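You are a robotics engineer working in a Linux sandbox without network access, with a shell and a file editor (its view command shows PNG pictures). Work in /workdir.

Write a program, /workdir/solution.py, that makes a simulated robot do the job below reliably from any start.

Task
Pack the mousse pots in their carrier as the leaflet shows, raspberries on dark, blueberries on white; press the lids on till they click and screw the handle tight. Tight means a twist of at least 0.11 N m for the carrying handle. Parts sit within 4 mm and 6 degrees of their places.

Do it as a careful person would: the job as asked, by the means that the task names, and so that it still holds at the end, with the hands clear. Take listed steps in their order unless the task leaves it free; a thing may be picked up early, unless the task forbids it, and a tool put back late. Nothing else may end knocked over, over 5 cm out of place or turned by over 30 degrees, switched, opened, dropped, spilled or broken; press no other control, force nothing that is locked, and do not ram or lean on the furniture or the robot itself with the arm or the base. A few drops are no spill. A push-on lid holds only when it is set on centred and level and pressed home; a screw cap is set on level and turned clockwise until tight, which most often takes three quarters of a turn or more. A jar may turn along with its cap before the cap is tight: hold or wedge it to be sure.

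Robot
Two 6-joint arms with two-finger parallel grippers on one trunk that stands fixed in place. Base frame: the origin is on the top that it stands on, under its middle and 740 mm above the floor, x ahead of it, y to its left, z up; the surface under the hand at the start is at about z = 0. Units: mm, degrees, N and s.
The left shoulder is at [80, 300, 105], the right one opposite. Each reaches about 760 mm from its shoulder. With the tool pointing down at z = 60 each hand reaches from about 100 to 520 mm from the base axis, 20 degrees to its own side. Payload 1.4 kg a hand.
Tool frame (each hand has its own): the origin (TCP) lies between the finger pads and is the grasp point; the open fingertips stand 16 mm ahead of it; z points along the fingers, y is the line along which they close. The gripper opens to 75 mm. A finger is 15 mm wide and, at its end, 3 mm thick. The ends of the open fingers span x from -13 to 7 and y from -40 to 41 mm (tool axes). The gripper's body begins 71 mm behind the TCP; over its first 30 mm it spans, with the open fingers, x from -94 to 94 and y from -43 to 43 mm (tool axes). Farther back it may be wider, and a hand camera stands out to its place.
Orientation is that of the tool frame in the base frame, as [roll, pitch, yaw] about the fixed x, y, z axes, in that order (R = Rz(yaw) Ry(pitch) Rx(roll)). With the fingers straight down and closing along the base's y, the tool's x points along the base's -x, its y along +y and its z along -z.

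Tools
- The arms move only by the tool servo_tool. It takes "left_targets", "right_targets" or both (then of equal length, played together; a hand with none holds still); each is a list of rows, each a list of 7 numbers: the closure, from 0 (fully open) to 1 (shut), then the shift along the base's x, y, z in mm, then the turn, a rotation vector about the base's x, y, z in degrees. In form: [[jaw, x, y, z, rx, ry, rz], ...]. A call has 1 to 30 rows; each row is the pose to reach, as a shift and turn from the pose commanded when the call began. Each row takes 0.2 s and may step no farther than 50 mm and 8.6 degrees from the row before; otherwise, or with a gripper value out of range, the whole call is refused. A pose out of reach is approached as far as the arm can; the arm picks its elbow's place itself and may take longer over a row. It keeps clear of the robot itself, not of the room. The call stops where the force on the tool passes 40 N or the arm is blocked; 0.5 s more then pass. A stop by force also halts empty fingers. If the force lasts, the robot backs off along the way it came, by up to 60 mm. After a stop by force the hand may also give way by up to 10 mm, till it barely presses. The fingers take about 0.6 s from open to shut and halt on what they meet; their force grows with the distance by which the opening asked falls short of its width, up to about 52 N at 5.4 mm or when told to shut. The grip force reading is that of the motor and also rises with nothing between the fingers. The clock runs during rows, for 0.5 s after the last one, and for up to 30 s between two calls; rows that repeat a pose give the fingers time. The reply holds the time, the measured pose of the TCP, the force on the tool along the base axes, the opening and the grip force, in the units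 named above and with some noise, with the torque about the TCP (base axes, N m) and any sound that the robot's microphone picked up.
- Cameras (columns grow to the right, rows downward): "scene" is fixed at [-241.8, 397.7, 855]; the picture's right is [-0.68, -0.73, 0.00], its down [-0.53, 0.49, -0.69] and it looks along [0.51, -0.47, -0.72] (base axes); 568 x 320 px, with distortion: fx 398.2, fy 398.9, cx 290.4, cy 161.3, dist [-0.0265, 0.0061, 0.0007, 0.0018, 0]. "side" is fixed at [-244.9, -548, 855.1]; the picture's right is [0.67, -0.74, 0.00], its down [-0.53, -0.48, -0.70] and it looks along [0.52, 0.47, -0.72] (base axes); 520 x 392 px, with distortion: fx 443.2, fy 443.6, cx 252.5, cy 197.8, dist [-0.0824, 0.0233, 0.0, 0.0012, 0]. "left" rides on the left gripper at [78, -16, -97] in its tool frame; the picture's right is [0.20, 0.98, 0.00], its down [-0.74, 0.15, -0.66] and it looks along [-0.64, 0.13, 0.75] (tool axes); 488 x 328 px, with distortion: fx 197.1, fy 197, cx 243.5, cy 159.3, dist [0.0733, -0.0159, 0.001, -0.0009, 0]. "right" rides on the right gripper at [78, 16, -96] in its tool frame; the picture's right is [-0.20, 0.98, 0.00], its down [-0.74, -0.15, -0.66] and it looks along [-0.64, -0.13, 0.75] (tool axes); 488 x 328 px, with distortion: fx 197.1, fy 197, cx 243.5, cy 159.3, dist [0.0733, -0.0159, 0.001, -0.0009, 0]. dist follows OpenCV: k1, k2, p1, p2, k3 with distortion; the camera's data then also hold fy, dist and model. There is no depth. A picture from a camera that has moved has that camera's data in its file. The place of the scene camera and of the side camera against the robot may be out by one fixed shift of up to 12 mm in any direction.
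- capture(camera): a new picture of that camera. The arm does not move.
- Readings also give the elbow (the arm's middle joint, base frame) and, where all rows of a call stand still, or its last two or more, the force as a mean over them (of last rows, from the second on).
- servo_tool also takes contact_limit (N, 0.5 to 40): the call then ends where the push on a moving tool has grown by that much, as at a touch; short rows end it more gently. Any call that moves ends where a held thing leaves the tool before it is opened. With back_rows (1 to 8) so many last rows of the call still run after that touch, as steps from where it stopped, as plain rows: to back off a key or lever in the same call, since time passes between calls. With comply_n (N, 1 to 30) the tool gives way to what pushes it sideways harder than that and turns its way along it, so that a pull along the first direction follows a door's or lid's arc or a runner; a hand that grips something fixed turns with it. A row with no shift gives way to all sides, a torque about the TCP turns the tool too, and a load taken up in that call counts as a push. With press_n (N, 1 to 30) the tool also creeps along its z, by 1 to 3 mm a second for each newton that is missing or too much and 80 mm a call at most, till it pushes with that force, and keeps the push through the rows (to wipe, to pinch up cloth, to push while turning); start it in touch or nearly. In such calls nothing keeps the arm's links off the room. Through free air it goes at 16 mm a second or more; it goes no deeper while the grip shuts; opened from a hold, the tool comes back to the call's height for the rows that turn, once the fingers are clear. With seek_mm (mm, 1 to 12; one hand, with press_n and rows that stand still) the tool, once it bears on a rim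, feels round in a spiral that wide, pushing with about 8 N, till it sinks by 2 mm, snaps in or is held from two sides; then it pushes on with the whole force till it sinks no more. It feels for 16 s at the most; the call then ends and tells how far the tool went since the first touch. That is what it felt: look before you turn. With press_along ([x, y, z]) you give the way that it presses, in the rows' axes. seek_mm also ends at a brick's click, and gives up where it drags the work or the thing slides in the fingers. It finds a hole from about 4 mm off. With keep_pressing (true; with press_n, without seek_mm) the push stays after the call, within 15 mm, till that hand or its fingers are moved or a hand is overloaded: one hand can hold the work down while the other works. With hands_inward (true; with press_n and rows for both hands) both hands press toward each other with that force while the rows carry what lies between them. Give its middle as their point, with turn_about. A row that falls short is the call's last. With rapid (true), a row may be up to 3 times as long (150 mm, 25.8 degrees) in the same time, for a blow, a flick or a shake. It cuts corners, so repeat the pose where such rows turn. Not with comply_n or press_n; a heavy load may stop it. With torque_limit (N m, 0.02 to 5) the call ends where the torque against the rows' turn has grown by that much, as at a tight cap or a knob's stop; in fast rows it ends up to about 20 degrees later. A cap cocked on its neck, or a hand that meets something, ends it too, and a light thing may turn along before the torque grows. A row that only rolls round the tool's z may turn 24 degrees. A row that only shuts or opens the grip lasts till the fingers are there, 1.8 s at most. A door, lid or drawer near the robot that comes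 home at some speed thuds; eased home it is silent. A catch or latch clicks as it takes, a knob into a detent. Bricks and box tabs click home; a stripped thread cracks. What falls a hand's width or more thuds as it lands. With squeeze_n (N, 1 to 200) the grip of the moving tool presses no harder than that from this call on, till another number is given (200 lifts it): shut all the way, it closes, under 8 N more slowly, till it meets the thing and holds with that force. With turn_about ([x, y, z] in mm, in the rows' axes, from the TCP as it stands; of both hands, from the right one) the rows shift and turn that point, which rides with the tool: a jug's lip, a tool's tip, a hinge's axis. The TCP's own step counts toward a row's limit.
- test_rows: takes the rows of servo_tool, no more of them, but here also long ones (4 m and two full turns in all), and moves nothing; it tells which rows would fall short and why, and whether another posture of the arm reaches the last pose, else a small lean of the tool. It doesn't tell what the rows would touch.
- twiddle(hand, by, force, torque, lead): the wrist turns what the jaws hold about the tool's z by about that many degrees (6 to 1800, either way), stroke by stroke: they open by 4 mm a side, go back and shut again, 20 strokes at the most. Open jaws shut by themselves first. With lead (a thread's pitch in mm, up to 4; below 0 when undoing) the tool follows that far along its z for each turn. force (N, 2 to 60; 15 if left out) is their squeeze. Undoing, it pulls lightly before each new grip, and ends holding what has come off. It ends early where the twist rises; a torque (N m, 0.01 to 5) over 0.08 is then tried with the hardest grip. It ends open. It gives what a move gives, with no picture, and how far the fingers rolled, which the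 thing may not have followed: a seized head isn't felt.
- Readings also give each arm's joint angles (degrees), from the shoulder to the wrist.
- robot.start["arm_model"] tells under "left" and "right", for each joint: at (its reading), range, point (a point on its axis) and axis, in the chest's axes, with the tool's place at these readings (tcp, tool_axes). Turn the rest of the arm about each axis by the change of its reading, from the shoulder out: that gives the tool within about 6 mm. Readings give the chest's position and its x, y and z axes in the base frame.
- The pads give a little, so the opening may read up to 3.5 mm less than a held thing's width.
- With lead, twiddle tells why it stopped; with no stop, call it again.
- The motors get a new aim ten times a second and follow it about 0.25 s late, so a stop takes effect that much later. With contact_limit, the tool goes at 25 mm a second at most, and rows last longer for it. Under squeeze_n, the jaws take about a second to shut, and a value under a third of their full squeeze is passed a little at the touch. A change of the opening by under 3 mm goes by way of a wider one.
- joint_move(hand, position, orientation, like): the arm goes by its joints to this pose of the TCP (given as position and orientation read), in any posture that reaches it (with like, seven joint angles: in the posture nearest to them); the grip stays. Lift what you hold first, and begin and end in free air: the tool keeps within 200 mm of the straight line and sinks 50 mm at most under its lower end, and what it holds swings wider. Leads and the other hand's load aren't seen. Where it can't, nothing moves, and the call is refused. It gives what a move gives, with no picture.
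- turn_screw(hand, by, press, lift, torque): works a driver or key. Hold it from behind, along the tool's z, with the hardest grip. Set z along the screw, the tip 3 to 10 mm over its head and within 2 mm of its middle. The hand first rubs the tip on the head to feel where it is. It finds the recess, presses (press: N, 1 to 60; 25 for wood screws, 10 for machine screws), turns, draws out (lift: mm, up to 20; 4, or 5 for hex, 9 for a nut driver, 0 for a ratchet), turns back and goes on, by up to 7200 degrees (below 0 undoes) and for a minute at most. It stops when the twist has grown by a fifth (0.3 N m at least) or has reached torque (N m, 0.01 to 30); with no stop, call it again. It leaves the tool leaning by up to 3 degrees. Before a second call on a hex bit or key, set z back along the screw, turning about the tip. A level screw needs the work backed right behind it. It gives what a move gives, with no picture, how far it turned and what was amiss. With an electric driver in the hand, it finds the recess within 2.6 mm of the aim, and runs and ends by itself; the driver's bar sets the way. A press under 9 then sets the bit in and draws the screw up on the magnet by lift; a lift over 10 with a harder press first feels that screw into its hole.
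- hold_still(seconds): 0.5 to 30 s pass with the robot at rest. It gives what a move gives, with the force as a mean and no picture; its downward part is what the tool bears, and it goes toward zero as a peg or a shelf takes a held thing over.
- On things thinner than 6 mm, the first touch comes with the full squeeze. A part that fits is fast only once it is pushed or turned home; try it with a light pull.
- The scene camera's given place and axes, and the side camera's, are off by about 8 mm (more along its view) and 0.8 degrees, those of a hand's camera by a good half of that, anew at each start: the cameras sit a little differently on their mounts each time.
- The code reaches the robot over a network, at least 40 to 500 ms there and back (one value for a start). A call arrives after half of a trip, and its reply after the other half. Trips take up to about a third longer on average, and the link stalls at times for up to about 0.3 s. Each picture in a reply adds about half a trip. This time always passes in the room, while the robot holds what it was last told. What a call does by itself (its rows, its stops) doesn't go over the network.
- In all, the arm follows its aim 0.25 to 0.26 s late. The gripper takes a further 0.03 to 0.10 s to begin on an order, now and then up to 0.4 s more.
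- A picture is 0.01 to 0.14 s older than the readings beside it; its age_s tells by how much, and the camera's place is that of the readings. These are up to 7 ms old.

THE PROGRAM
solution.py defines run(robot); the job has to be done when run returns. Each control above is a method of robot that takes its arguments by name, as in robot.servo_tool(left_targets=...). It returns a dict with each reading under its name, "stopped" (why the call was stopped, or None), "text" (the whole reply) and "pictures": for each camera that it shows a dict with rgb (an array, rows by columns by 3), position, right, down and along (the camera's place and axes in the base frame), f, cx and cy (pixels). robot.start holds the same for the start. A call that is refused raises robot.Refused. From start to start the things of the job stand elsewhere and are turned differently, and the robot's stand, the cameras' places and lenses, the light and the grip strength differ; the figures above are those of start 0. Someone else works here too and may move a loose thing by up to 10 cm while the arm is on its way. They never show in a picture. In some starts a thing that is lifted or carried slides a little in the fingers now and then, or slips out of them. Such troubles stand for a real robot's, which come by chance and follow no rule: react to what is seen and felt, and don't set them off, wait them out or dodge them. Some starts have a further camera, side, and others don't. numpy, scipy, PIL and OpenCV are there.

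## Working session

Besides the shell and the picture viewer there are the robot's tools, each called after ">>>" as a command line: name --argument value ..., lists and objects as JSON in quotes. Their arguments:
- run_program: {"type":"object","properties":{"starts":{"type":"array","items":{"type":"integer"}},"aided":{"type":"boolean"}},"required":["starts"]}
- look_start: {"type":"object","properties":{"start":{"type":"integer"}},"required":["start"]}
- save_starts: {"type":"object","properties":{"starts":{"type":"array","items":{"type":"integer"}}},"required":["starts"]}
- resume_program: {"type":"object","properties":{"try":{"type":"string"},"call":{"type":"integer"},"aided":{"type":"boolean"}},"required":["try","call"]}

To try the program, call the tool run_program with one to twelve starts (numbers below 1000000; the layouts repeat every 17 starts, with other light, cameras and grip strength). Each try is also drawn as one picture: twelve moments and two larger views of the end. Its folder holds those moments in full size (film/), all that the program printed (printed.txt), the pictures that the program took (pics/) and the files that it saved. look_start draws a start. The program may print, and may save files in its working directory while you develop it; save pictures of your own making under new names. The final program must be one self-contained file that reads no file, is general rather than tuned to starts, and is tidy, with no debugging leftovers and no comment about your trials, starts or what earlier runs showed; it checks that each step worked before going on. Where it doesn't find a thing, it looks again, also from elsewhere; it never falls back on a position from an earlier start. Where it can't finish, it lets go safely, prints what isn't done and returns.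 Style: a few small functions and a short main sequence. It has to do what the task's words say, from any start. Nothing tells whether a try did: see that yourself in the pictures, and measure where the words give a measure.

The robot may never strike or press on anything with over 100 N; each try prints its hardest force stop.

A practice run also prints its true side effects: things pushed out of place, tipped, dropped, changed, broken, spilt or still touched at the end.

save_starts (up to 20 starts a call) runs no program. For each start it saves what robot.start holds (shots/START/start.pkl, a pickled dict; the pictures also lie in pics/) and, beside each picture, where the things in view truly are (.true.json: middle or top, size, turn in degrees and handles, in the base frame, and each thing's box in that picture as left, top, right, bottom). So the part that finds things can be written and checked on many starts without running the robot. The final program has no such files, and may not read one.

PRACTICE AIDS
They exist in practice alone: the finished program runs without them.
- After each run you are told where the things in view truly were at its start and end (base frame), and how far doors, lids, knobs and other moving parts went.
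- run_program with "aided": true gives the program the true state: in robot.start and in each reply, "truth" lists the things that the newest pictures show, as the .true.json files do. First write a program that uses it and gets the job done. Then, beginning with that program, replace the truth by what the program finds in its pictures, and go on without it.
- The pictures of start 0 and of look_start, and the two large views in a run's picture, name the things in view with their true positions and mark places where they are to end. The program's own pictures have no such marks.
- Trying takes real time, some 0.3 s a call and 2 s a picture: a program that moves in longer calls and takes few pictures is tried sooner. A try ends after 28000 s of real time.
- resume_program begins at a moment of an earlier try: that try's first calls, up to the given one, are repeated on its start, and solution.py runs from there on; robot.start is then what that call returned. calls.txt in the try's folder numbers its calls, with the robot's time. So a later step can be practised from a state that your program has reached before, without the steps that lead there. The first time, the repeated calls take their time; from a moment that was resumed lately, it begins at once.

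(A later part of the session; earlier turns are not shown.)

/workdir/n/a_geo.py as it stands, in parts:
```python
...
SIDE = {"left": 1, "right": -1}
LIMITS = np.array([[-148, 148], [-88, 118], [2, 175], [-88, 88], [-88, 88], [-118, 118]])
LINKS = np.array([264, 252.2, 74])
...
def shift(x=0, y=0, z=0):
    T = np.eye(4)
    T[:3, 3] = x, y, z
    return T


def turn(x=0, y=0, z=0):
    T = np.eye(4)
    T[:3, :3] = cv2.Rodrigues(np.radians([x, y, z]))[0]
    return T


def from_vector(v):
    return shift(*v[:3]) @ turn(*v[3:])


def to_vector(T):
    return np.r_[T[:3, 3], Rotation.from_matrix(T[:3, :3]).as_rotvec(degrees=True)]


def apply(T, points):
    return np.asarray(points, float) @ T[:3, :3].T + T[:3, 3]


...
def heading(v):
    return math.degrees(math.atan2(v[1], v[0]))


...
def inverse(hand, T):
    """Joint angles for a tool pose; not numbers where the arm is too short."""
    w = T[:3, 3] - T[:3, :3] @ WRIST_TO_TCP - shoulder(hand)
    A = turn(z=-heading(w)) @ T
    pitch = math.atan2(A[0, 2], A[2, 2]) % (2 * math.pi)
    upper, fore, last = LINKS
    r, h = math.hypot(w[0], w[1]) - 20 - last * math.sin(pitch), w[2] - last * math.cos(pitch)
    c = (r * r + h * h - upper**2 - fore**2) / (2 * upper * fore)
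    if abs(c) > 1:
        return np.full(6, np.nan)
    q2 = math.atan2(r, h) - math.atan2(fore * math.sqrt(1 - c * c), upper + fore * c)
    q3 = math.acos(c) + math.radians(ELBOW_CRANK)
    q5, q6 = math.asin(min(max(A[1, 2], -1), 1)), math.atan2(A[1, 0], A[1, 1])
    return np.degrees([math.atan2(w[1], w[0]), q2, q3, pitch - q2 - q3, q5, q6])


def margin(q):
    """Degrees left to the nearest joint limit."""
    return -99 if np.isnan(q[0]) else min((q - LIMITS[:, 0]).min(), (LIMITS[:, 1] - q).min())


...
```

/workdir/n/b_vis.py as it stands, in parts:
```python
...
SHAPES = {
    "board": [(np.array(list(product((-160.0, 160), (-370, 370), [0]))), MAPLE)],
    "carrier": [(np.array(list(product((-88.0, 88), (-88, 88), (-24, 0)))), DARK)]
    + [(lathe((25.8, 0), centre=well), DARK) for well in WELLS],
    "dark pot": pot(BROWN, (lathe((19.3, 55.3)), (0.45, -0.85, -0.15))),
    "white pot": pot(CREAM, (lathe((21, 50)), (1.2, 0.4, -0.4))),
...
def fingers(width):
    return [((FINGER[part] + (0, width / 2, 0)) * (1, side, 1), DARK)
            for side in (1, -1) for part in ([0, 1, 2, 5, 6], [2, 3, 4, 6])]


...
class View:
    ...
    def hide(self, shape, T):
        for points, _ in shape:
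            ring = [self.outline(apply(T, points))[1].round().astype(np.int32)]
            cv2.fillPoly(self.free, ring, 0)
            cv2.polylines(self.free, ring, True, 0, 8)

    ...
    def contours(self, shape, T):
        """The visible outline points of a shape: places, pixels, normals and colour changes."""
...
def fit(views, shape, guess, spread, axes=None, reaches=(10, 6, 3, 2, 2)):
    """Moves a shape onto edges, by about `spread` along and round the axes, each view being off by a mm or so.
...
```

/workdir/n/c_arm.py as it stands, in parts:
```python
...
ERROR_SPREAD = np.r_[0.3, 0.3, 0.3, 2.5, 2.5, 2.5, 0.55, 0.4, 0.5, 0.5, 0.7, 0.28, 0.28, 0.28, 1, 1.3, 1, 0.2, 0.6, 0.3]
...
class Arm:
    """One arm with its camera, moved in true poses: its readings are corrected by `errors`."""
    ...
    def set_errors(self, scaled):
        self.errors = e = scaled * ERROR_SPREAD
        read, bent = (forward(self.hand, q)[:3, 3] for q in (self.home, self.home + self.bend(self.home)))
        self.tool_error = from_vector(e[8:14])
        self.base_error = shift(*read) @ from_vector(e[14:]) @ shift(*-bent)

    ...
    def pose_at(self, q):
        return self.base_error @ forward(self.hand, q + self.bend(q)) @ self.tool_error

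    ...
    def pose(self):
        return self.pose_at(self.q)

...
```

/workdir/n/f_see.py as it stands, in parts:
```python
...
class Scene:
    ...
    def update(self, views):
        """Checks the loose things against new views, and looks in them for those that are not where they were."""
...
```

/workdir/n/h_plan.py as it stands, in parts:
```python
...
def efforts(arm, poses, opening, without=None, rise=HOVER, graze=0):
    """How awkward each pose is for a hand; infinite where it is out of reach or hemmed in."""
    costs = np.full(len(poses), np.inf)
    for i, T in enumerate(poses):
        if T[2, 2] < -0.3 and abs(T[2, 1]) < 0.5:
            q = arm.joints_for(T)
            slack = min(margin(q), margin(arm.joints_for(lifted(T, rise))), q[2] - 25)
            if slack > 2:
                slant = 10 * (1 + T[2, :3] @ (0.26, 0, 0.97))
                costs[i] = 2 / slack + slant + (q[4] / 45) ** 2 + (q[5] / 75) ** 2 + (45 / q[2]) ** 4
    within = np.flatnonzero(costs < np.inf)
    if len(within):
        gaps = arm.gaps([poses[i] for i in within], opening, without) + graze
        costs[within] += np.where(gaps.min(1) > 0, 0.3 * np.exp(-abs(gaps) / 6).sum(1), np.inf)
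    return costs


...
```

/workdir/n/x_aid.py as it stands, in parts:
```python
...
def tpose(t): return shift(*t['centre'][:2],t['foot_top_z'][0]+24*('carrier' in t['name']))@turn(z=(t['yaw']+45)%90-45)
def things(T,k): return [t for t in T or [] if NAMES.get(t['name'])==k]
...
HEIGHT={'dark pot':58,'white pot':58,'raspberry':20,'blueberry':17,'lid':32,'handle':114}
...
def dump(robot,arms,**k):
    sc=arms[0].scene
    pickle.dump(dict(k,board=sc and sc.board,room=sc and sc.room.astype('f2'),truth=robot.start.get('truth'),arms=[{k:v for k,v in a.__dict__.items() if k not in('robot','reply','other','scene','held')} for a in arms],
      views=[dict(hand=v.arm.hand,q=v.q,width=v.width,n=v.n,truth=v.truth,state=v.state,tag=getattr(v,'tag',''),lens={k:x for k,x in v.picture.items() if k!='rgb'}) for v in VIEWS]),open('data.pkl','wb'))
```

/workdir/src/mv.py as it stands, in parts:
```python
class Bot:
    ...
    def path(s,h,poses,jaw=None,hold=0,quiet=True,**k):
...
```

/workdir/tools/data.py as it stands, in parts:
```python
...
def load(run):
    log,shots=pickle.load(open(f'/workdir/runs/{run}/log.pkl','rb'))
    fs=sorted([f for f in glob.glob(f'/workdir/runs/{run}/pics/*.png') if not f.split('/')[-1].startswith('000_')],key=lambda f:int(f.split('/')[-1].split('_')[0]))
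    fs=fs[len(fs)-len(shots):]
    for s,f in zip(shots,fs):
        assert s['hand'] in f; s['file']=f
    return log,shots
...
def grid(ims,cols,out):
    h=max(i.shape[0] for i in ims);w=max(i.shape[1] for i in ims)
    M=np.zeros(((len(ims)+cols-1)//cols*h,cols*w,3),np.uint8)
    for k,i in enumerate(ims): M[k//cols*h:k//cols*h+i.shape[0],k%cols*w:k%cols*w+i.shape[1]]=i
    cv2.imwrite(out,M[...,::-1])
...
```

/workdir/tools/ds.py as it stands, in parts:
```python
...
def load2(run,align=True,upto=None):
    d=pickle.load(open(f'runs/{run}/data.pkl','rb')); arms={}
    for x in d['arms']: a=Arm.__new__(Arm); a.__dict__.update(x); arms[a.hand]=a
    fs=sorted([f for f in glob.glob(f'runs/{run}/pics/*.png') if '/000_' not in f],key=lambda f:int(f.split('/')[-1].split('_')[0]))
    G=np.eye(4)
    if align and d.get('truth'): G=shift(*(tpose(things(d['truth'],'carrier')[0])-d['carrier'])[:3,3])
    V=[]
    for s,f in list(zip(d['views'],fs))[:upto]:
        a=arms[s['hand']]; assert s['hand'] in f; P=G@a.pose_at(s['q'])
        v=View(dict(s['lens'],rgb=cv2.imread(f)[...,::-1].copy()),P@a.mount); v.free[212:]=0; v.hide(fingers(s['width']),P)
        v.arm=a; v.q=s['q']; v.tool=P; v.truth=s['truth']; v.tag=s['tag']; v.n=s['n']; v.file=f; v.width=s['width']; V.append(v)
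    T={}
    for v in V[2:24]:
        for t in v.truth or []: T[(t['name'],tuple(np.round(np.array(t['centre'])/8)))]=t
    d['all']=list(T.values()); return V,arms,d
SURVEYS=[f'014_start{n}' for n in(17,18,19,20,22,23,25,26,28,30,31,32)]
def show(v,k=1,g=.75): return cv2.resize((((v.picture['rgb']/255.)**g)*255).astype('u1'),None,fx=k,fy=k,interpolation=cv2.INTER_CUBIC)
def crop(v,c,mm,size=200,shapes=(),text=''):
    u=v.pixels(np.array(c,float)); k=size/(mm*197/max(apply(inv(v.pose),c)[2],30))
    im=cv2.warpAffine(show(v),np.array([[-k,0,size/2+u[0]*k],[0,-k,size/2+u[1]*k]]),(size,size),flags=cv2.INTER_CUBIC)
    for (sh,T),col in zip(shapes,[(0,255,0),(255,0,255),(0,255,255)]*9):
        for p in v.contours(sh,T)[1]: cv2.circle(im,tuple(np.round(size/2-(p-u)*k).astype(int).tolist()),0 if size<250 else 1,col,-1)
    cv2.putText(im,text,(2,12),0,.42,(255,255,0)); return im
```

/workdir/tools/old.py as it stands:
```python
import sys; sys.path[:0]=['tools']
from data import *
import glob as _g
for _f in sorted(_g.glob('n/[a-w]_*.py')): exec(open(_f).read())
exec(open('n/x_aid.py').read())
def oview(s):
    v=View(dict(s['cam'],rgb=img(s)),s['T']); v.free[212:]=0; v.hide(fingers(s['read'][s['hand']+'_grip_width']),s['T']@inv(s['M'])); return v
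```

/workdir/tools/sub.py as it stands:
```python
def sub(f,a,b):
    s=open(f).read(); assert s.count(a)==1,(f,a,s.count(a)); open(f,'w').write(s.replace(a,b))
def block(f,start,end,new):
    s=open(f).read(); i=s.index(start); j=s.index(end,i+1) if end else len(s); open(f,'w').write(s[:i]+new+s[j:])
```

```bash
cd /workdir && export OMP_NUM_THREADS=1 OPENBLAS_NUM_THREADS=1 && python3 - <<'E'
import sys; sys.path[:0]=['tools']
from sub import *
sub('tools/ds.py',"    G=np.eye(4)\n","    G=np.eye(4)\n    if 'carrier' not in d: d['carrier']=[s for s in d['views'] if s['state']][0]['state']['carrier']\n")
sub('tools/ds.py',"v.tag=s['tag'];","v.tag=s['tag']; v.state=s.get('state'); v.G=G;")
E
cat > tools/k1.py <<'E'
from ds import *
import sys
ims=[]
for run in sys.argv[1:]:
    V,arms,d=load2(run,False,24); C=d['carrier']
    for h,a in arms.items(): print(h,(a.errors/ERROR_SPREAD).round(1),a.mount[:3,3])
    for v in V[:2]:
        v.free[:250]=1; im=show(v,1.5)
        for p in v.contours(fingers(75),v.tool)[1]: cv2.circle(im,tuple(np.round((p+.5)*1.5-.5).astype(int).tolist()),0,(0,255,0),-1)
        ims.append(im)
    for v in V[12:24]:
        T,s=fit([v],SHAPES['carrier'],C,(40,40,40,10,10,10),None,(12,8,5,3,2,2)); print(v.arm.hand,v.q.round(),round(s,2),to_vector(inv(C)@T).round(1),len(v.contours(SHAPES['carrier'],T)[0]))
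grid(ims,2,'v/a.png')
E
rm -f v/*.png; python3 tools/k1.py 016_start4
```

```text
left [-1.1  1.1  0.1 -0.3  0.6  0.4  1.9  0.2 -0.2 -0.8  0.1  0.8  0.   0.2 -0.8 -1.2 -0.   0.8  0.5 -1.1] [  80.64  -16.85 -106.96]
right [ 1.1 -1.2 -0.5 -0.2  0.3 -0.1 -1.3  0.3  0.5 -0.2 -1.1  0.1 -1.  -0.3 -1.  -2.3  1.1  0.9 -1.6  1.1] [ 79.1   19.6  -94.36]
right [33. 26. 60. 86.  1. 59.] 0.96 [ 2.   0.9  1.1  0.2  0.1 -0.1] 388
right [43. 15. 75. 85. -9. 40.] 0.99 [-0.6 -1.3 -1.  -0.   0.2  0.2] 293
right [28. 25. 54. 84. 14. -5.] 0.86 [ 2.5  3.9 -0.3  0.6  0.2 -0.1] 313
right [33.  9. 83. 84. -0. -1.] 0.99 [-0.4 -1.  -3.6  0.2  0.5  0.1] 258
right [ 37.  21.  63.  85. -11. -27.] 0.95 [ 2.  -0.4 -0.2 -0.3 -0.   0.2] 357
right [ 32.  24.  64.  84.  -1. -62.] 0.92 [ 2.  -0.5  0.2 -0.1  0.2 -0.1] 360
left [-48.  41.  38.  86.   1.  60.] 0.9 [-0.3 -0.1 -0.9 -0.7  0.1 -0.2] 374
left [-40.  31.  53.  84. -10.  39.] 0.96 [ 1.7 -1.3 -0.1 -0.7  0.2  0.2] 308
left [-52.  39.  33.  82.  14.  -4.] 0.9 [ 0.5  0.3  0.5  0.3 -0.2  0. ] 252
left [-47.  26.  60.  84.   0.  -0.] 0.9 [ 0.5 -0.7  0.3 -0.1  0.5 -0. ] 256
left [-44.  39.  36.  86. -12. -28.] 0.94 [ 1.  -0.8 -0.8  0.   0.4 -0. ] 364
left [-48.  40.  40.  84.  -2. -61.] 0.97 [-1.4  2.  -1.5  0.4  0.5 -0.3] 354
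```

View /workdir/v/a.png

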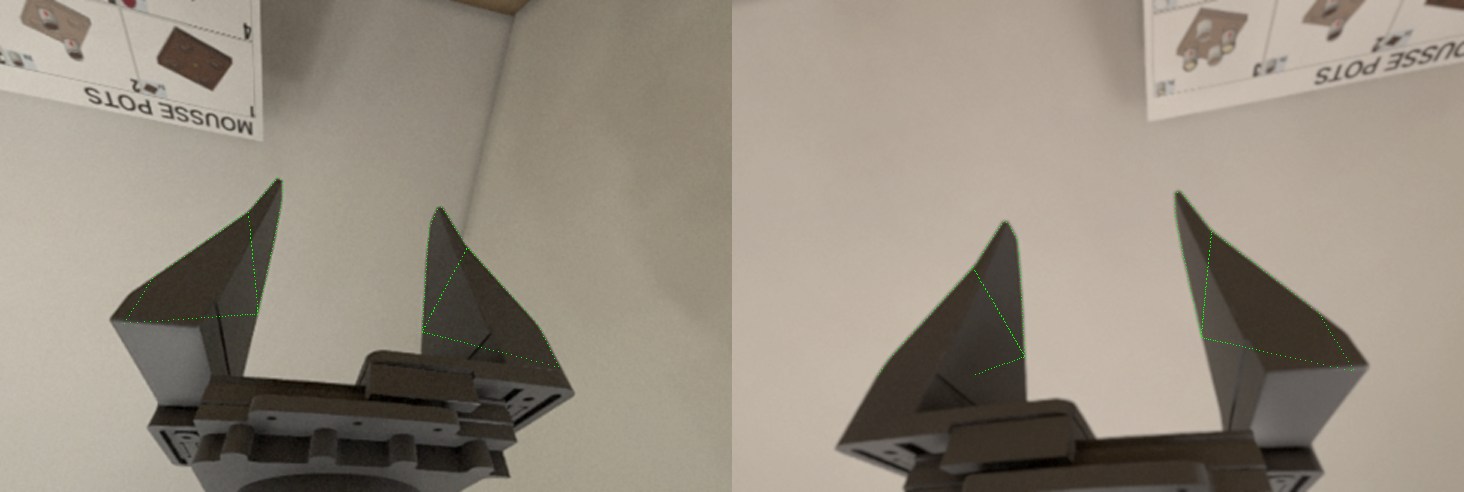

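```bash
cd /workdir && export OMP_NUM_THREADS=1 OPENBLAS_NUM_THREADS=1 && cat > tools/k2.py <<'E'
# collect carrier sights (q, pose in tool frame, true carrier) for calibration studies
from ds import *
import sys,os
from multiprocessing import Pool
cv2.setNumThreads(1)
def one(run):
    V,arms,d=load2(run,False); out={h:[] for h in arms}; C0=d['carrier']
    for i,v in enumerate(V):
        if i<2: continue
        C=v.state['carrier'] if v.state else C0; L=things(v.truth,'carrier')
        if not L: continue
        held=None
        if v.state:
            for j,(k,P,s,seat) in enumerate(v.state['things']):
                if norm((P-C)[:2,3])<110 or j==v.state['held']: v.hide(SHAPES[k],P)
            if v.state['held'] is not None: held=v.state['things'][v.state['held']][0]
        if len(v.contours(SHAPES['carrier'],C)[0])<170: continue
        T,s=fit([v],SHAPES['carrier'],C,(40,40,40,10,10,10),None,(8,5,3,2,2))
        t=L[0]; Ct=tpose(t); Ct=Ct@turn(z=90*round(heading((inv(Ct)@C)[:,0])/90))
        if s>.7 and norm(v.pose[:3,3]-C[:3,3])<400: out[v.arm.hand].append(dict(i=i,q=v.q,T=inv(v.tool)@T,C=Ct,held=held,n=len(v.contours(SHAPES['carrier'],T)[0]),f=v.picture['f']))
    return run,{h:dict(S=out[h],home=arms[h].home,mount=arms[h].mount) for h in arms}
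if __name__=='__main__':
    D=pickle.load(open('v/sights.pkl','rb')) if os.path.exists('v/sights.pkl') else {}
    D.update(Pool(2).map(one,sys.argv[1:] or SURVEYS)); pickle.dump(D,open('v/sights.pkl','wb')); print({r:[len(x['S']) for x in d.values()] for r,d in D.items()})
E
python3 tools/k2.py >/dev/null; python3 tools/k2.py 016_start4 016_start12 016_start11 016_start2
cat > tools/k3.py <<'E'
from ds import *
D=pickle.load(open('v/sights.pkl','rb'))
def solve(h,d,spread,cancel=True):
    S=[s for s in d['S'] if not s['held'] and s['n']>200]; a=Arm.__new__(Arm); a.hand=h; a.home=d['home']
    def res(x):
        a.set_errors(x[:20]*spread/ERROR_SPREAD); E=from_vector(np.r_[x[20:22]*.3,0,0,0,x[22]*.3])
        return np.concatenate([x]+[to_vector(inv(s['C']@E)@a.pose_at(s['q'])@s['T'])/(.6,.6,.6,.2,.2,.2) for s in S])
    x=least_squares(res,np.zeros(23),loss='soft_l1',f_scale=2,max_nfev=15).x; r=res(x)[23:].reshape(-1,6)
    return x[:20]*spread,np.sqrt((r**2).mean()),len(S)
if __name__=='__main__':
  wide=ERROR_SPREAD.copy(); wide[:3]=2.5; wide[6:8]=1.5; wide[14:17]=4
  for run in D:
    for h,d in D[run].items():
        e,r,n=solve(h,d,ERROR_SPREAD); e2,r2,_=solve(h,d,wide)
        print(run[-7:],h[0],n,'%.2f %.2f'%(r,r2),e2.round(1).tolist())
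E
python3 tools/k3.py
```

```text
start17 l 6 0.66 0.65 [-0.1, 0.2, -0.4, 3.8, 1.3, -3.0, 0.3, -0.1, -0.0, -0.3, 0.1, 0.2, -0.2, 0.0, -1.4, -0.0, -0.2, 0.0, -0.4, -0.0]
start17 r 9 0.64 0.61 [0.4, 0.7, -0.2, -1.1, -1.7, -0.3, 0.1, 0.5, -0.2, 0.1, -0.1, -0.1, -0.3, -0.0, 0.2, -1.9, -0.4, -0.1, -1.0, 0.0]
start18 l 8 0.69 0.64 [-0.4, -1.1, 0.1, 4.0, 2.3, 0.4, 0.8, -0.2, -0.0, -0.4, -0.0, 0.3, -0.1, 0.1, -1.1, -1.1, 0.7, 0.1, -0.6, -0.0]
start18 r 8 0.74 0.72 [-0.5, -0.0, 0.1, 0.8, 0.9, 3.7, 0.8, -0.2, -0.2, 0.1, -0.1, -0.1, -0.4, 0.0, -1.6, 1.1, 0.3, -0.0, -1.0, -0.0]
start19 l 6 0.75 0.72 [-0.2, 0.0, 0.3, 3.4, 1.5, -0.9, 0.4, 0.5, -0.1, -0.5, 0.0, 0.2, -0.2, 0.1, -1.4, -1.1, 1.2, 0.0, -0.9, -0.0]
start19 r 10 0.81 0.80 [0.4, -0.1, 1.0, 1.7, -1.4, -1.0, 0.3, 1.1, -0.1, 0.2, -0.3, -0.4, -0.4, -0.1, -0.9, -0.9, 1.0, -0.0, -0.7, 0.0]
start20 l 8 0.66 0.64 [-0.5, -0.6, -0.7, -1.4, 0.7, 0.3, 0.5, -0.5, -0.0, -0.4, -0.1, 0.3, -0.4, 0.1, 0.6, -0.9, 0.5, 0.1, -0.5, -0.0]
start20 r 8 0.74 0.70 [-0.6, -0.4, 0.9, 2.7, 1.3, 4.6, 0.8, 0.5, -0.2, 0.3, -0.1, -0.1, -0.3, -0.0, -1.8, 2.4, 0.6, -0.1, -0.8, -0.0]
start22 l 9 0.51 0.52 [-0.1, 0.2, -0.8, -3.7, 0.2, 0.9, -0.2, -0.2, -0.3, -0.3, -0.1, 0.2, -0.3, 0.1, 0.6, -0.7, -0.7, 0.1, -0.2, -0.0]
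start22 r 6 0.76 0.76 [-0.2, -0.2, -0.2, -2.4, 0.3, 0.6, 0.5, 0.1, -0.6, 0.1, 0.1, -0.1, -0.4, -0.0, -0.5, 0.8, -0.4, -0.1, -0.7, -0.0]
start23 l 8 0.58 0.58 [0.2, 0.2, -0.8, -2.5, -0.7, 2.3, 0.4, -0.6, -0.1, -0.3, 0.0, 0.2, -0.3, 0.1, -0.3, -0.3, -0.2, 0.1, -1.0, 0.0]
start23 r 8 0.75 0.71 [0.1, -0.8, 0.3, -0.6, 0.2, -0.2, 0.7, 0.1, -0.3, 0.1, 0.0, -0.1, -0.2, -0.0, -0.8, 2.0, 0.3, -0.1, -0.7, -0.0]
start25 l 8 0.66 0.60 [-0.3, -0.9, 0.8, 0.9, 0.9, 3.3, 0.7, 0.3, 0.1, -0.4, 0.0, 0.2, -0.4, 0.1, -2.3, -1.9, 0.6, 0.1, -0.8, -0.0]
start25 r 10 0.55 0.53 [-0.1, 0.1, -1.0, -0.6, 1.6, -1.4, 0.5, -0.5, 0.2, 0.2, 0.0, -0.2, -0.2, -0.1, 0.9, -0.0, -0.4, -0.2, -0.5, -0.0]
start26 l 8 0.59 0.53 [-1.0, -1.2, -0.5, -0.7, 2.5, -2.1, 0.5, -0.5, -0.1, -0.3, -0.0, 0.3, -0.2, 0.0, 0.4, -1.3, -0.1, 0.0, -0.0, -0.0]
start26 r 8 0.75 0.74 [0.2, -0.4, -0.4, -1.8, -2.1, -2.4, 0.5, -0.1, -0.2, 0.1, -0.2, -0.0, -0.3, -0.0, -1.8, 1.1, -0.2, -0.1, -0.4, 0.0]
start28 l 7 0.74 0.72 [-0.2, 0.3, -0.3, 0.7, 0.0, 3.3, 0.3, 0.5, 0.1, -0.3, 0.2, 0.2, -0.3, 0.1, 1.0, 0.3, -0.4, 0.0, -0.4, -0.0]
start28 r 8 0.61 0.58 [0.3, 0.2, -0.8, -1.2, -1.9, 2.2, 0.1, 0.3, -0.3, 0.2, -0.1, -0.1, -0.2, -0.0, -0.0, -2.3, -0.9, -0.1, -0.6, 0.0]
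start30 l 8 0.75 0.70 [0.5, -0.4, -0.6, 4.2, -0.4, 1.0, 0.7, -0.3, -0.0, -0.4, 0.1, 0.2, -0.2, 0.1, -3.1, -1.7, 1.6, 0.1, -0.9, 0.0]
start30 r 9 0.62 0.60 [0.1, -0.2, 1.1, 1.7, 1.2, 1.3, 0.5, 0.3, 0.0, 0.1, -0.0, -0.3, -0.4, -0.0, 0.8, 1.0, 0.7, -0.3, -0.9, -0.0]
start31 l 8 1.18 1.11 [0.1, -0.9, 0.1, -2.5, -1.9, 1.9, 0.6, 0.6, -0.1, -0.5, 0.1, 0.3, -0.2, 0.1, 1.0, -4.4, -1.0, 0.1, -0.4, 0.0]
start31 r 8 0.70 0.67 [-0.4, 0.2, 0.6, -0.7, 0.0, 0.5, 0.2, 0.9, -0.2, 0.1, -0.1, -0.1, -0.3, -0.0, -2.0, -1.1, -0.1, -0.1, -0.8, -0.0]
start32 l 8 0.69 0.67 [0.2, -0.2, 0.6, 1.8, 0.9, 1.0, 0.6, 0.4, 0.0, -0.3, -0.1, 0.2, -0.4, 0.1, -2.5, -0.9, 0.7, 0.1, -1.0, 0.0]
start32 r 8 0.84 0.81 [-0.1, 0.3, 0.5, 3.5, 1.4, -1.3, 0.6, 0.5, -0.2, 0.2, -0.1, 0.1, -0.4, -0.1, 0.8, 0.9, 1.2, -0.1, -1.5, -0.0]multiprocessing.pool.RemoteTraceback: 
"""
Traceback (most recent call last):
  File "/workdir/tools/k2.py", line 15, in one
    if norm((P-C)[:2,3])<110 or j==v.state['held']: v.hide(SHAPES[k],P)
                                                    ~~~~~~^^^^^^^^^^^^^
  File "<string>", line 107, in hide
  File "<string>", line 97, in outline
ValueError: arange: cannot compute length
"""

The above exception was the direct cause of the following exception:

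Traceback (most recent call last):
  File "/workdir/tools/k2.py", line 24, in <module>
    D.update(Pool(2).map(one,sys.argv[1:] or SURVEYS)); pickle.dump(D,open('v/sights.pkl','wb')); print({r:[len(x['S']) for x in d.values()] for r,d in D.items()})
             ~~~~~~~~~~~^^^^^^^^^^^^^^^^^^^^^^^^^^^^^
ValueError: arange: cannot compute length
```

```bash
cd /workdir && export OMP_NUM_THREADS=1 OPENBLAS_NUM_THREADS=1 && python3 - <<'E'
import pickle,numpy as np
np.set_printoptions(suppress=True,precision=1,linewidth=200)
for r in(4,12,11,2):
    d=pickle.load(open(f'runs/016_start{r}/data.pkl','rb'))
    for i,v in enumerate(d['views']):
        if np.isnan(v['q']).any(): print(r,i,v['n'],v['hand'],d['views'][i-1]['q'])
E
sed -i 's/        if i<2: continue/        if i<2 or np.isnan(v.q[0]): continue/' tools/k2.py; python3 tools/k2.py 016_start4 016_start12 016_start11 016_start2 >/dev/null; sed -i 's/  for run in D:/  for run in sys.argv[1:] or D:/' tools/k3.py; python3 tools/k3.py 016_start4 016_start12 016_start11 016_start2; grep -n "!" runs/016_start4/printed.txt runs/016_start12/printed.txt | cut -c1-250
```

```text
runs/016_start4/printed.txt:35:  ! #202 stopped in row 5 (left hand): touch
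runs/016_start12/printed.txt:55:  ! #263 stopped in row 6 (right hand): touch
runs/016_start12/printed.txt:56:  ! #264 stopped in row 5 (right hand): touch
runs/016_start12/printed.txt:57:  ! #265 stopped in row 4 (right hand): touch
runs/016_start12/printed.txt:81:  ! #408 heard: thudmultiprocessing.pool.RemoteTraceback: 
"""
Traceback (most recent call last):
  File "/workdir/tools/k2.py", line 15, in one
    if norm((P-C)[:2,3])<110 or j==v.state['held']: v.hide(SHAPES[k],P)
                                                    ~~~~~~^^^^^^^^^^^^^
  File "<string>", line 107, in hide
  File "<string>", line 97, in outline
ValueError: arange: cannot compute length
"""

The above exception was the direct cause of the following exception:

Traceback (most recent call last):
  File "/workdir/tools/k2.py", line 24, in <module>
    D.update(Pool(2).map(one,sys.argv[1:] or SURVEYS)); pickle.dump(D,open('v/sights.pkl','wb')); print({r:[len(x['S']) for x in d.values()] for r,d in D.items()})
             ~~~~~~~~~~~^^^^^^^^^^^^^^^^^^^^^^^^^^^^^
ValueError: arange: cannot compute length
Traceback (most recent call last):
  File "/workdir/tools/k3.py", line 13, in <module>
    for h,d in D[run].items():
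               ~^^^^^
KeyError: '016_start4'
```

```bash
cd /workdir && export OMP_NUM_THREADS=1 OPENBLAS_NUM_THREADS=1 && python3 - <<'E'
import pickle,numpy as np
np.set_printoptions(suppress=True,precision=3,linewidth=200)
for r in(4,12,11,2):
    d=pickle.load(open(f'runs/016_start{r}/data.pkl','rb')); n=0
    for i,v in enumerate(d['views']):
        if v['state']:
            for k,P,s,_ in v['state']['things']:
                if not abs(np.linalg.det(P)-1)<1e-3 and n<3: print(r,i,v['n'],k,s,P); n+=1
E
python3 - <<'E'
import sys; sys.path[:0]=['/workdir/tools']
import os; os.chdir('/workdir')
import k2,traceback
for r in(4,12,11,2):
    try: k2.one(f'016_start{r}')
    except Exception as e:
        tb=e.__traceback__.tb_next; L=tb.tb_frame.f_locals; print(r,L['i'],L['k'],L['P'],L['v'].pose,L['v'].q); 
        while tb.tb_next: tb=tb.tb_next
        print({k:v for k,v in tb.tb_frame.f_locals.items() if k in('ring','run')})
E
```

```text
4 47 277 dark pot 0.4999301419270419 [[nan nan nan nan]
 [nan nan nan nan]
 [nan nan nan nan]
 [nan nan nan nan]]
4 47 dark pot [[nan nan nan nan]
 [nan nan nan nan]
 [nan nan nan nan]
 [nan nan nan nan]] [[  0.17   0.36   0.92 336.9 ]
 [  0.98   0.01  -0.19   4.27]
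 [ -0.08   0.93  -0.35 234.53]
 [  0.     0.     0.     1.  ]] [-39.79  51.25  16.83  83.44   8.53 -17.75]
{'ring': array([0, 0], dtype=int32), 'run': array([ 0., nan])}
numpy/linalg/_linalg.py:2431: RuntimeWarning: invalid value encountered in det
  r = _umath_linalg.det(a, signature=signature)
```

```bash
cd /workdir && export OMP_NUM_THREADS=1 OPENBLAS_NUM_THREADS=1 && python3 - <<'E'
import sys; sys.path[:0]=['tools']
from sub import *
f='n/a_geo.py'
sub(f,"[2, 175]","[26, 175]")
sub(f,'''    c = (r * r + h * h - upper**2 - fore**2) / (2 * upper * fore)
    if abs(c) > 1:
        return np.full(6, np.nan)
''','''    c = min(max((r * r + h * h - upper**2 - fore**2) / (2 * upper * fore), -1), 1)
''')
sub(f,"not numbers where the arm is too short.","the elbow is past its limit where the arm is too short.")
sub(f,"-99 if np.isnan(q[0]) else ","")
sub('n/h_plan.py',", q[2] - 25)",")")
E
sed -i "s/                if norm((P-C)/                if np.isnan(P).any(): P=v.tool@v.state['in_hand']\n                if norm((P-C)/" tools/k2.py;  python3 tools/k2.py 016_start4 016_start12 016_start11 016_start2 >/dev/null; python3 tools/k3.py 016_start4 016_start12 016_start11 016_start2; python3 - <<'E'
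import pickle
D=pickle.load(open('v/sights.pkl','rb')); print({r[-7:]:[x['S'][0]['f'] for x in d.values()] for r,d in D.items()}); print({r[-7:]:[x['mount'][:3,3].round().tolist() for x in d.values()] for r,d in D.items()})
E
```

```text
_start4 l 25 1.28 1.27 [-0.2, -0.2, 0.9, 0.7, 1.2, 0.3, 0.4, 0.3, 0.5, -0.4, 0.5, 0.6, -0.5, 0.1, -1.6, 0.6, 2.3, 0.1, -0.8, -0.0]
_start4 r 9 0.73 0.71 [-0.2, -0.5, 0.2, -2.6, 1.2, -2.1, 0.3, 0.6, 0.3, -0.0, 0.0, -0.0, -0.4, -0.0, -0.7, 0.1, 0.9, -0.1, -0.3, -0.0]
start12 l 12 1.18 1.11 [0.5, 0.5, 1.2, -3.9, -1.4, -0.5, 0.3, 0.7, 0.1, -0.4, 0.1, 0.2, -0.3, 0.1, -1.7, 1.6, -0.4, 0.0, -1.0, 0.0]
start12 r 8 0.67 0.66 [-0.0, -0.2, 0.3, -0.6, -0.4, -1.1, 0.5, -0.4, -0.2, 0.1, -0.2, -0.0, -0.3, -0.0, -1.0, 1.0, 0.4, -0.1, -1.3, -0.0]
start11 l 8 0.72 0.70 [-0.2, 0.3, -0.1, 0.6, -0.1, 3.5, 0.3, 0.7, -0.0, -0.5, 0.2, 0.4, -0.3, 0.1, 1.3, 0.5, 0.0, 0.0, -0.6, -0.0]
start11 r 8 0.81 0.78 [0.4, 0.4, -0.7, -1.5, -2.0, 2.2, 0.2, 0.7, -0.2, 0.2, -0.0, -0.0, -0.5, -0.0, 0.1, -2.8, -0.2, -0.1, -0.6, 0.0]
_start2 l 7 0.73 0.71 [-0.3, 0.0, 0.8, 3.0, 1.6, -1.1, 0.4, 0.4, -0.2, -0.4, 0.2, 0.1, -0.2, 0.1, -1.7, -0.6, 0.7, 0.0, -0.8, -0.0]
_start2 r 10 0.72 0.72 [0.5, -0.0, 0.8, 1.7, -1.5, -0.6, 0.2, 0.8, -0.3, 0.2, -0.3, -0.1, -0.2, -0.1, -1.0, -0.9, 0.6, -0.1, -0.6, 0.0]
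{'start17': [197.1, 197.1], 'start18': [197.1, 197.1], 'start19': [197.1, 197.1], 'start20': [197.1, 197.1], 'start22': [197.1, 197.1], 'start23': [197.1, 197.1], 'start25': [197.1, 197.1], 'start26': [197.1, 197.1], 'start28': [197.1, 197.1], 'start30': [197.1, 197.1], 'start31': [197.1, 197.1], 'start32': [197.1, 197.1], '_start4': [197.1, 197.1], 'start12': [197.1, 197.1], 'start11': [197.1, 197.1], '_start2': [197.1, 197.1]}
{'start17': [[81.0, -20.0, -91.0], [82.0, 22.0, -102.0]], 'start18': [[76.0, -17.0, -92.0], [82.0, 20.0, -93.0]], 'start19': [[76.0, -18.0, -97.0], [76.0, 18.0, -104.0]], 'start20': [[71.0, -15.0, -94.0], [83.0, 18.0, -102.0]], 'start22': [[83.0, -21.0, -102.0], [85.0, 15.0, -98.0]], 'start23': [[73.0, -11.0, -94.0], [75.0, 20.0, -94.0]], 'start25': [[79.0, -16.0, -96.0], [75.0, 18.0, -98.0]], 'start26': [[82.0, -16.0, -97.0], [80.0, 17.0, -98.0]], 'start28': [[87.0, -19.0, -104.0], [81.0, 14.0, -98.0]], 'start30': [[78.0, -13.0, -92.0], [77.0, 16.0, -104.0]], 'start31': [[78.0, -16.0, -92.0], [74.0, 20.0, -94.0]], 'start32': [[82.0, -21.0, -97.0], [73.0, 18.0, -90.0]], '_start4': [[81.0, -17.0, -107.0], [79.0, 20.0, -94.0]], 'start12': [[74.0, -16.0, -94.0], [74.0, 19.0, -90.0]], 'start11': [[77.0, -15.0, -100.0], [73.0, 17.0, -95.0]], '_start2': [[80.0, -21.0, -93.0], [73.0, 14.0, -96.0]]}
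```

```bash
cd /workdir && export OMP_NUM_THREADS=1 OPENBLAS_NUM_THREADS=1 && cat > tools/k4.py <<'E'
from ds import *
from multiprocessing import Pool
import time
D=pickle.load(open('v/sights.pkl','rb'))
def mean(h,on): s=SIDE[h]; return on*np.array([0,0,0,0,0,0,.45,.25,-.1,-.27*s,0,.18*s,-.3,0,-.7,0,0,0,-.7,0])
def one(a):
    run,on,spread=a; arms=[]; sights={}
    for h,d in D[run].items():
        a=Arm.__new__(Arm); a.hand=h; a.home=d['home']; arms.append(a); sights[a]=[(s['q'],s['T']) for s in d['S'] if 12<=s['i']<24]
    C=[s['C'] for s in d['S'] if 12<=s['i']<24][0]; carrier=C@shift(8,-12)@turn(z=3)
    def placed(x): return carrier @ shift(x[0], x[1]) @ turn(z=x[2])
    def misfit(x):
        out, back = [x[3:]], inv(placed(x))
        for arm, errors in zip(arms, np.split(x[3:], 2)):
            arm.set_errors((errors*spread+mean(arm.hand,on))/ERROR_SPREAD)
            out += [to_vector(back @ arm.pose_at(q) @ T) / (0.6, 0.6, 0.6, 0.2, 0.2, 0.2) for q, T in sights[arm]]
        return np.concatenate(out)
    r=least_squares(misfit,np.zeros(43),method='lm',ftol=1e-3); x=r.x; res=misfit(x)
    P=placed(x); T=np.array([to_vector(inv(P)@a.pose_at(s['q'])@s['T']) for a in arms for s in D[run][a.hand]['S'] if not 12<=s['i']<24 and s['n']>200 and norm((s['C']-C)[:3,3])<1.5])
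    return np.r_[to_vector(inv(C)@P)[[0,1,5]],np.sqrt((res[40:]**2).mean()),np.sqrt((res[:40]**2).mean()),r.nfev,np.sqrt((T[:,:3]**2).mean()),np.sqrt((T[:,3:]**2).mean())]
if __name__=='__main__':
  S2=np.r_[0.3,0.3,0.4,2.5,2.5,2.5,0.3,0.4,0.4,0.3,0.5,0.15,0.15,0.15,1,1.3,1,0.15,0.35,0.3]
  for on,sp in((0,ERROR_SPREAD),(1,ERROR_SPREAD),(1,S2)):
    R=np.array(Pool(2).map(one,[(r,on,sp) for r in D])); print(np.sqrt((R**2).mean(0)),abs(R).max(0))
E
time python3 tools/k4.py
```

```text
[1.44 1.55 0.36 0.67 0.53 4.27 1.47 0.36] [2.86 2.87 0.81 1.08 0.65 5.   2.14 0.6 ]
[0.75 1.21 0.34 0.66 0.41 4.4  1.15 0.28] [1.66 2.18 0.75 1.07 0.46 5.   1.63 0.6 ]
[0.73 1.19 0.35 0.67 0.44 4.27 1.13 0.28] [1.44 2.05 0.74 1.08 0.54 5.   1.67 0.6 ]
real	0m13.019s
user	0m22.799s
sys	0m0.095s
```

```bash
cd /workdir && export OMP_NUM_THREADS=1 OPENBLAS_NUM_THREADS=1 && cat > tools/k5.py <<'E'
# crops of tagged views: run:index ...
from ds import *
ims=[]; cache={}; size=int(sys.argv[1]); mm=float(sys.argv[2])
for a in sys.argv[3:]:
    run,idx=a.split(':'); 
    if run not in cache: cache[run]=load2(run,False)[0]
    for i in idx.split(','):
        v=cache[run][int(i)]; tag,k,P=v.tag; v.free[:]=1
        ims.append(crop(v,apply(P,(0,0,HEIGHT[k]/2)),mm,size,[(SHAPES[k],P)],f'{run[-2:]} v{i} {tag}'))
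grid(ims,1500//size,'v/a.png')
E
rm -f v/*.png; python3 tools/k5.py 300 110 016_start12:41,42,46,47,48,50,26,27,59,60 016_start11:42,43,44,37,93
```

```text
(no output)
```

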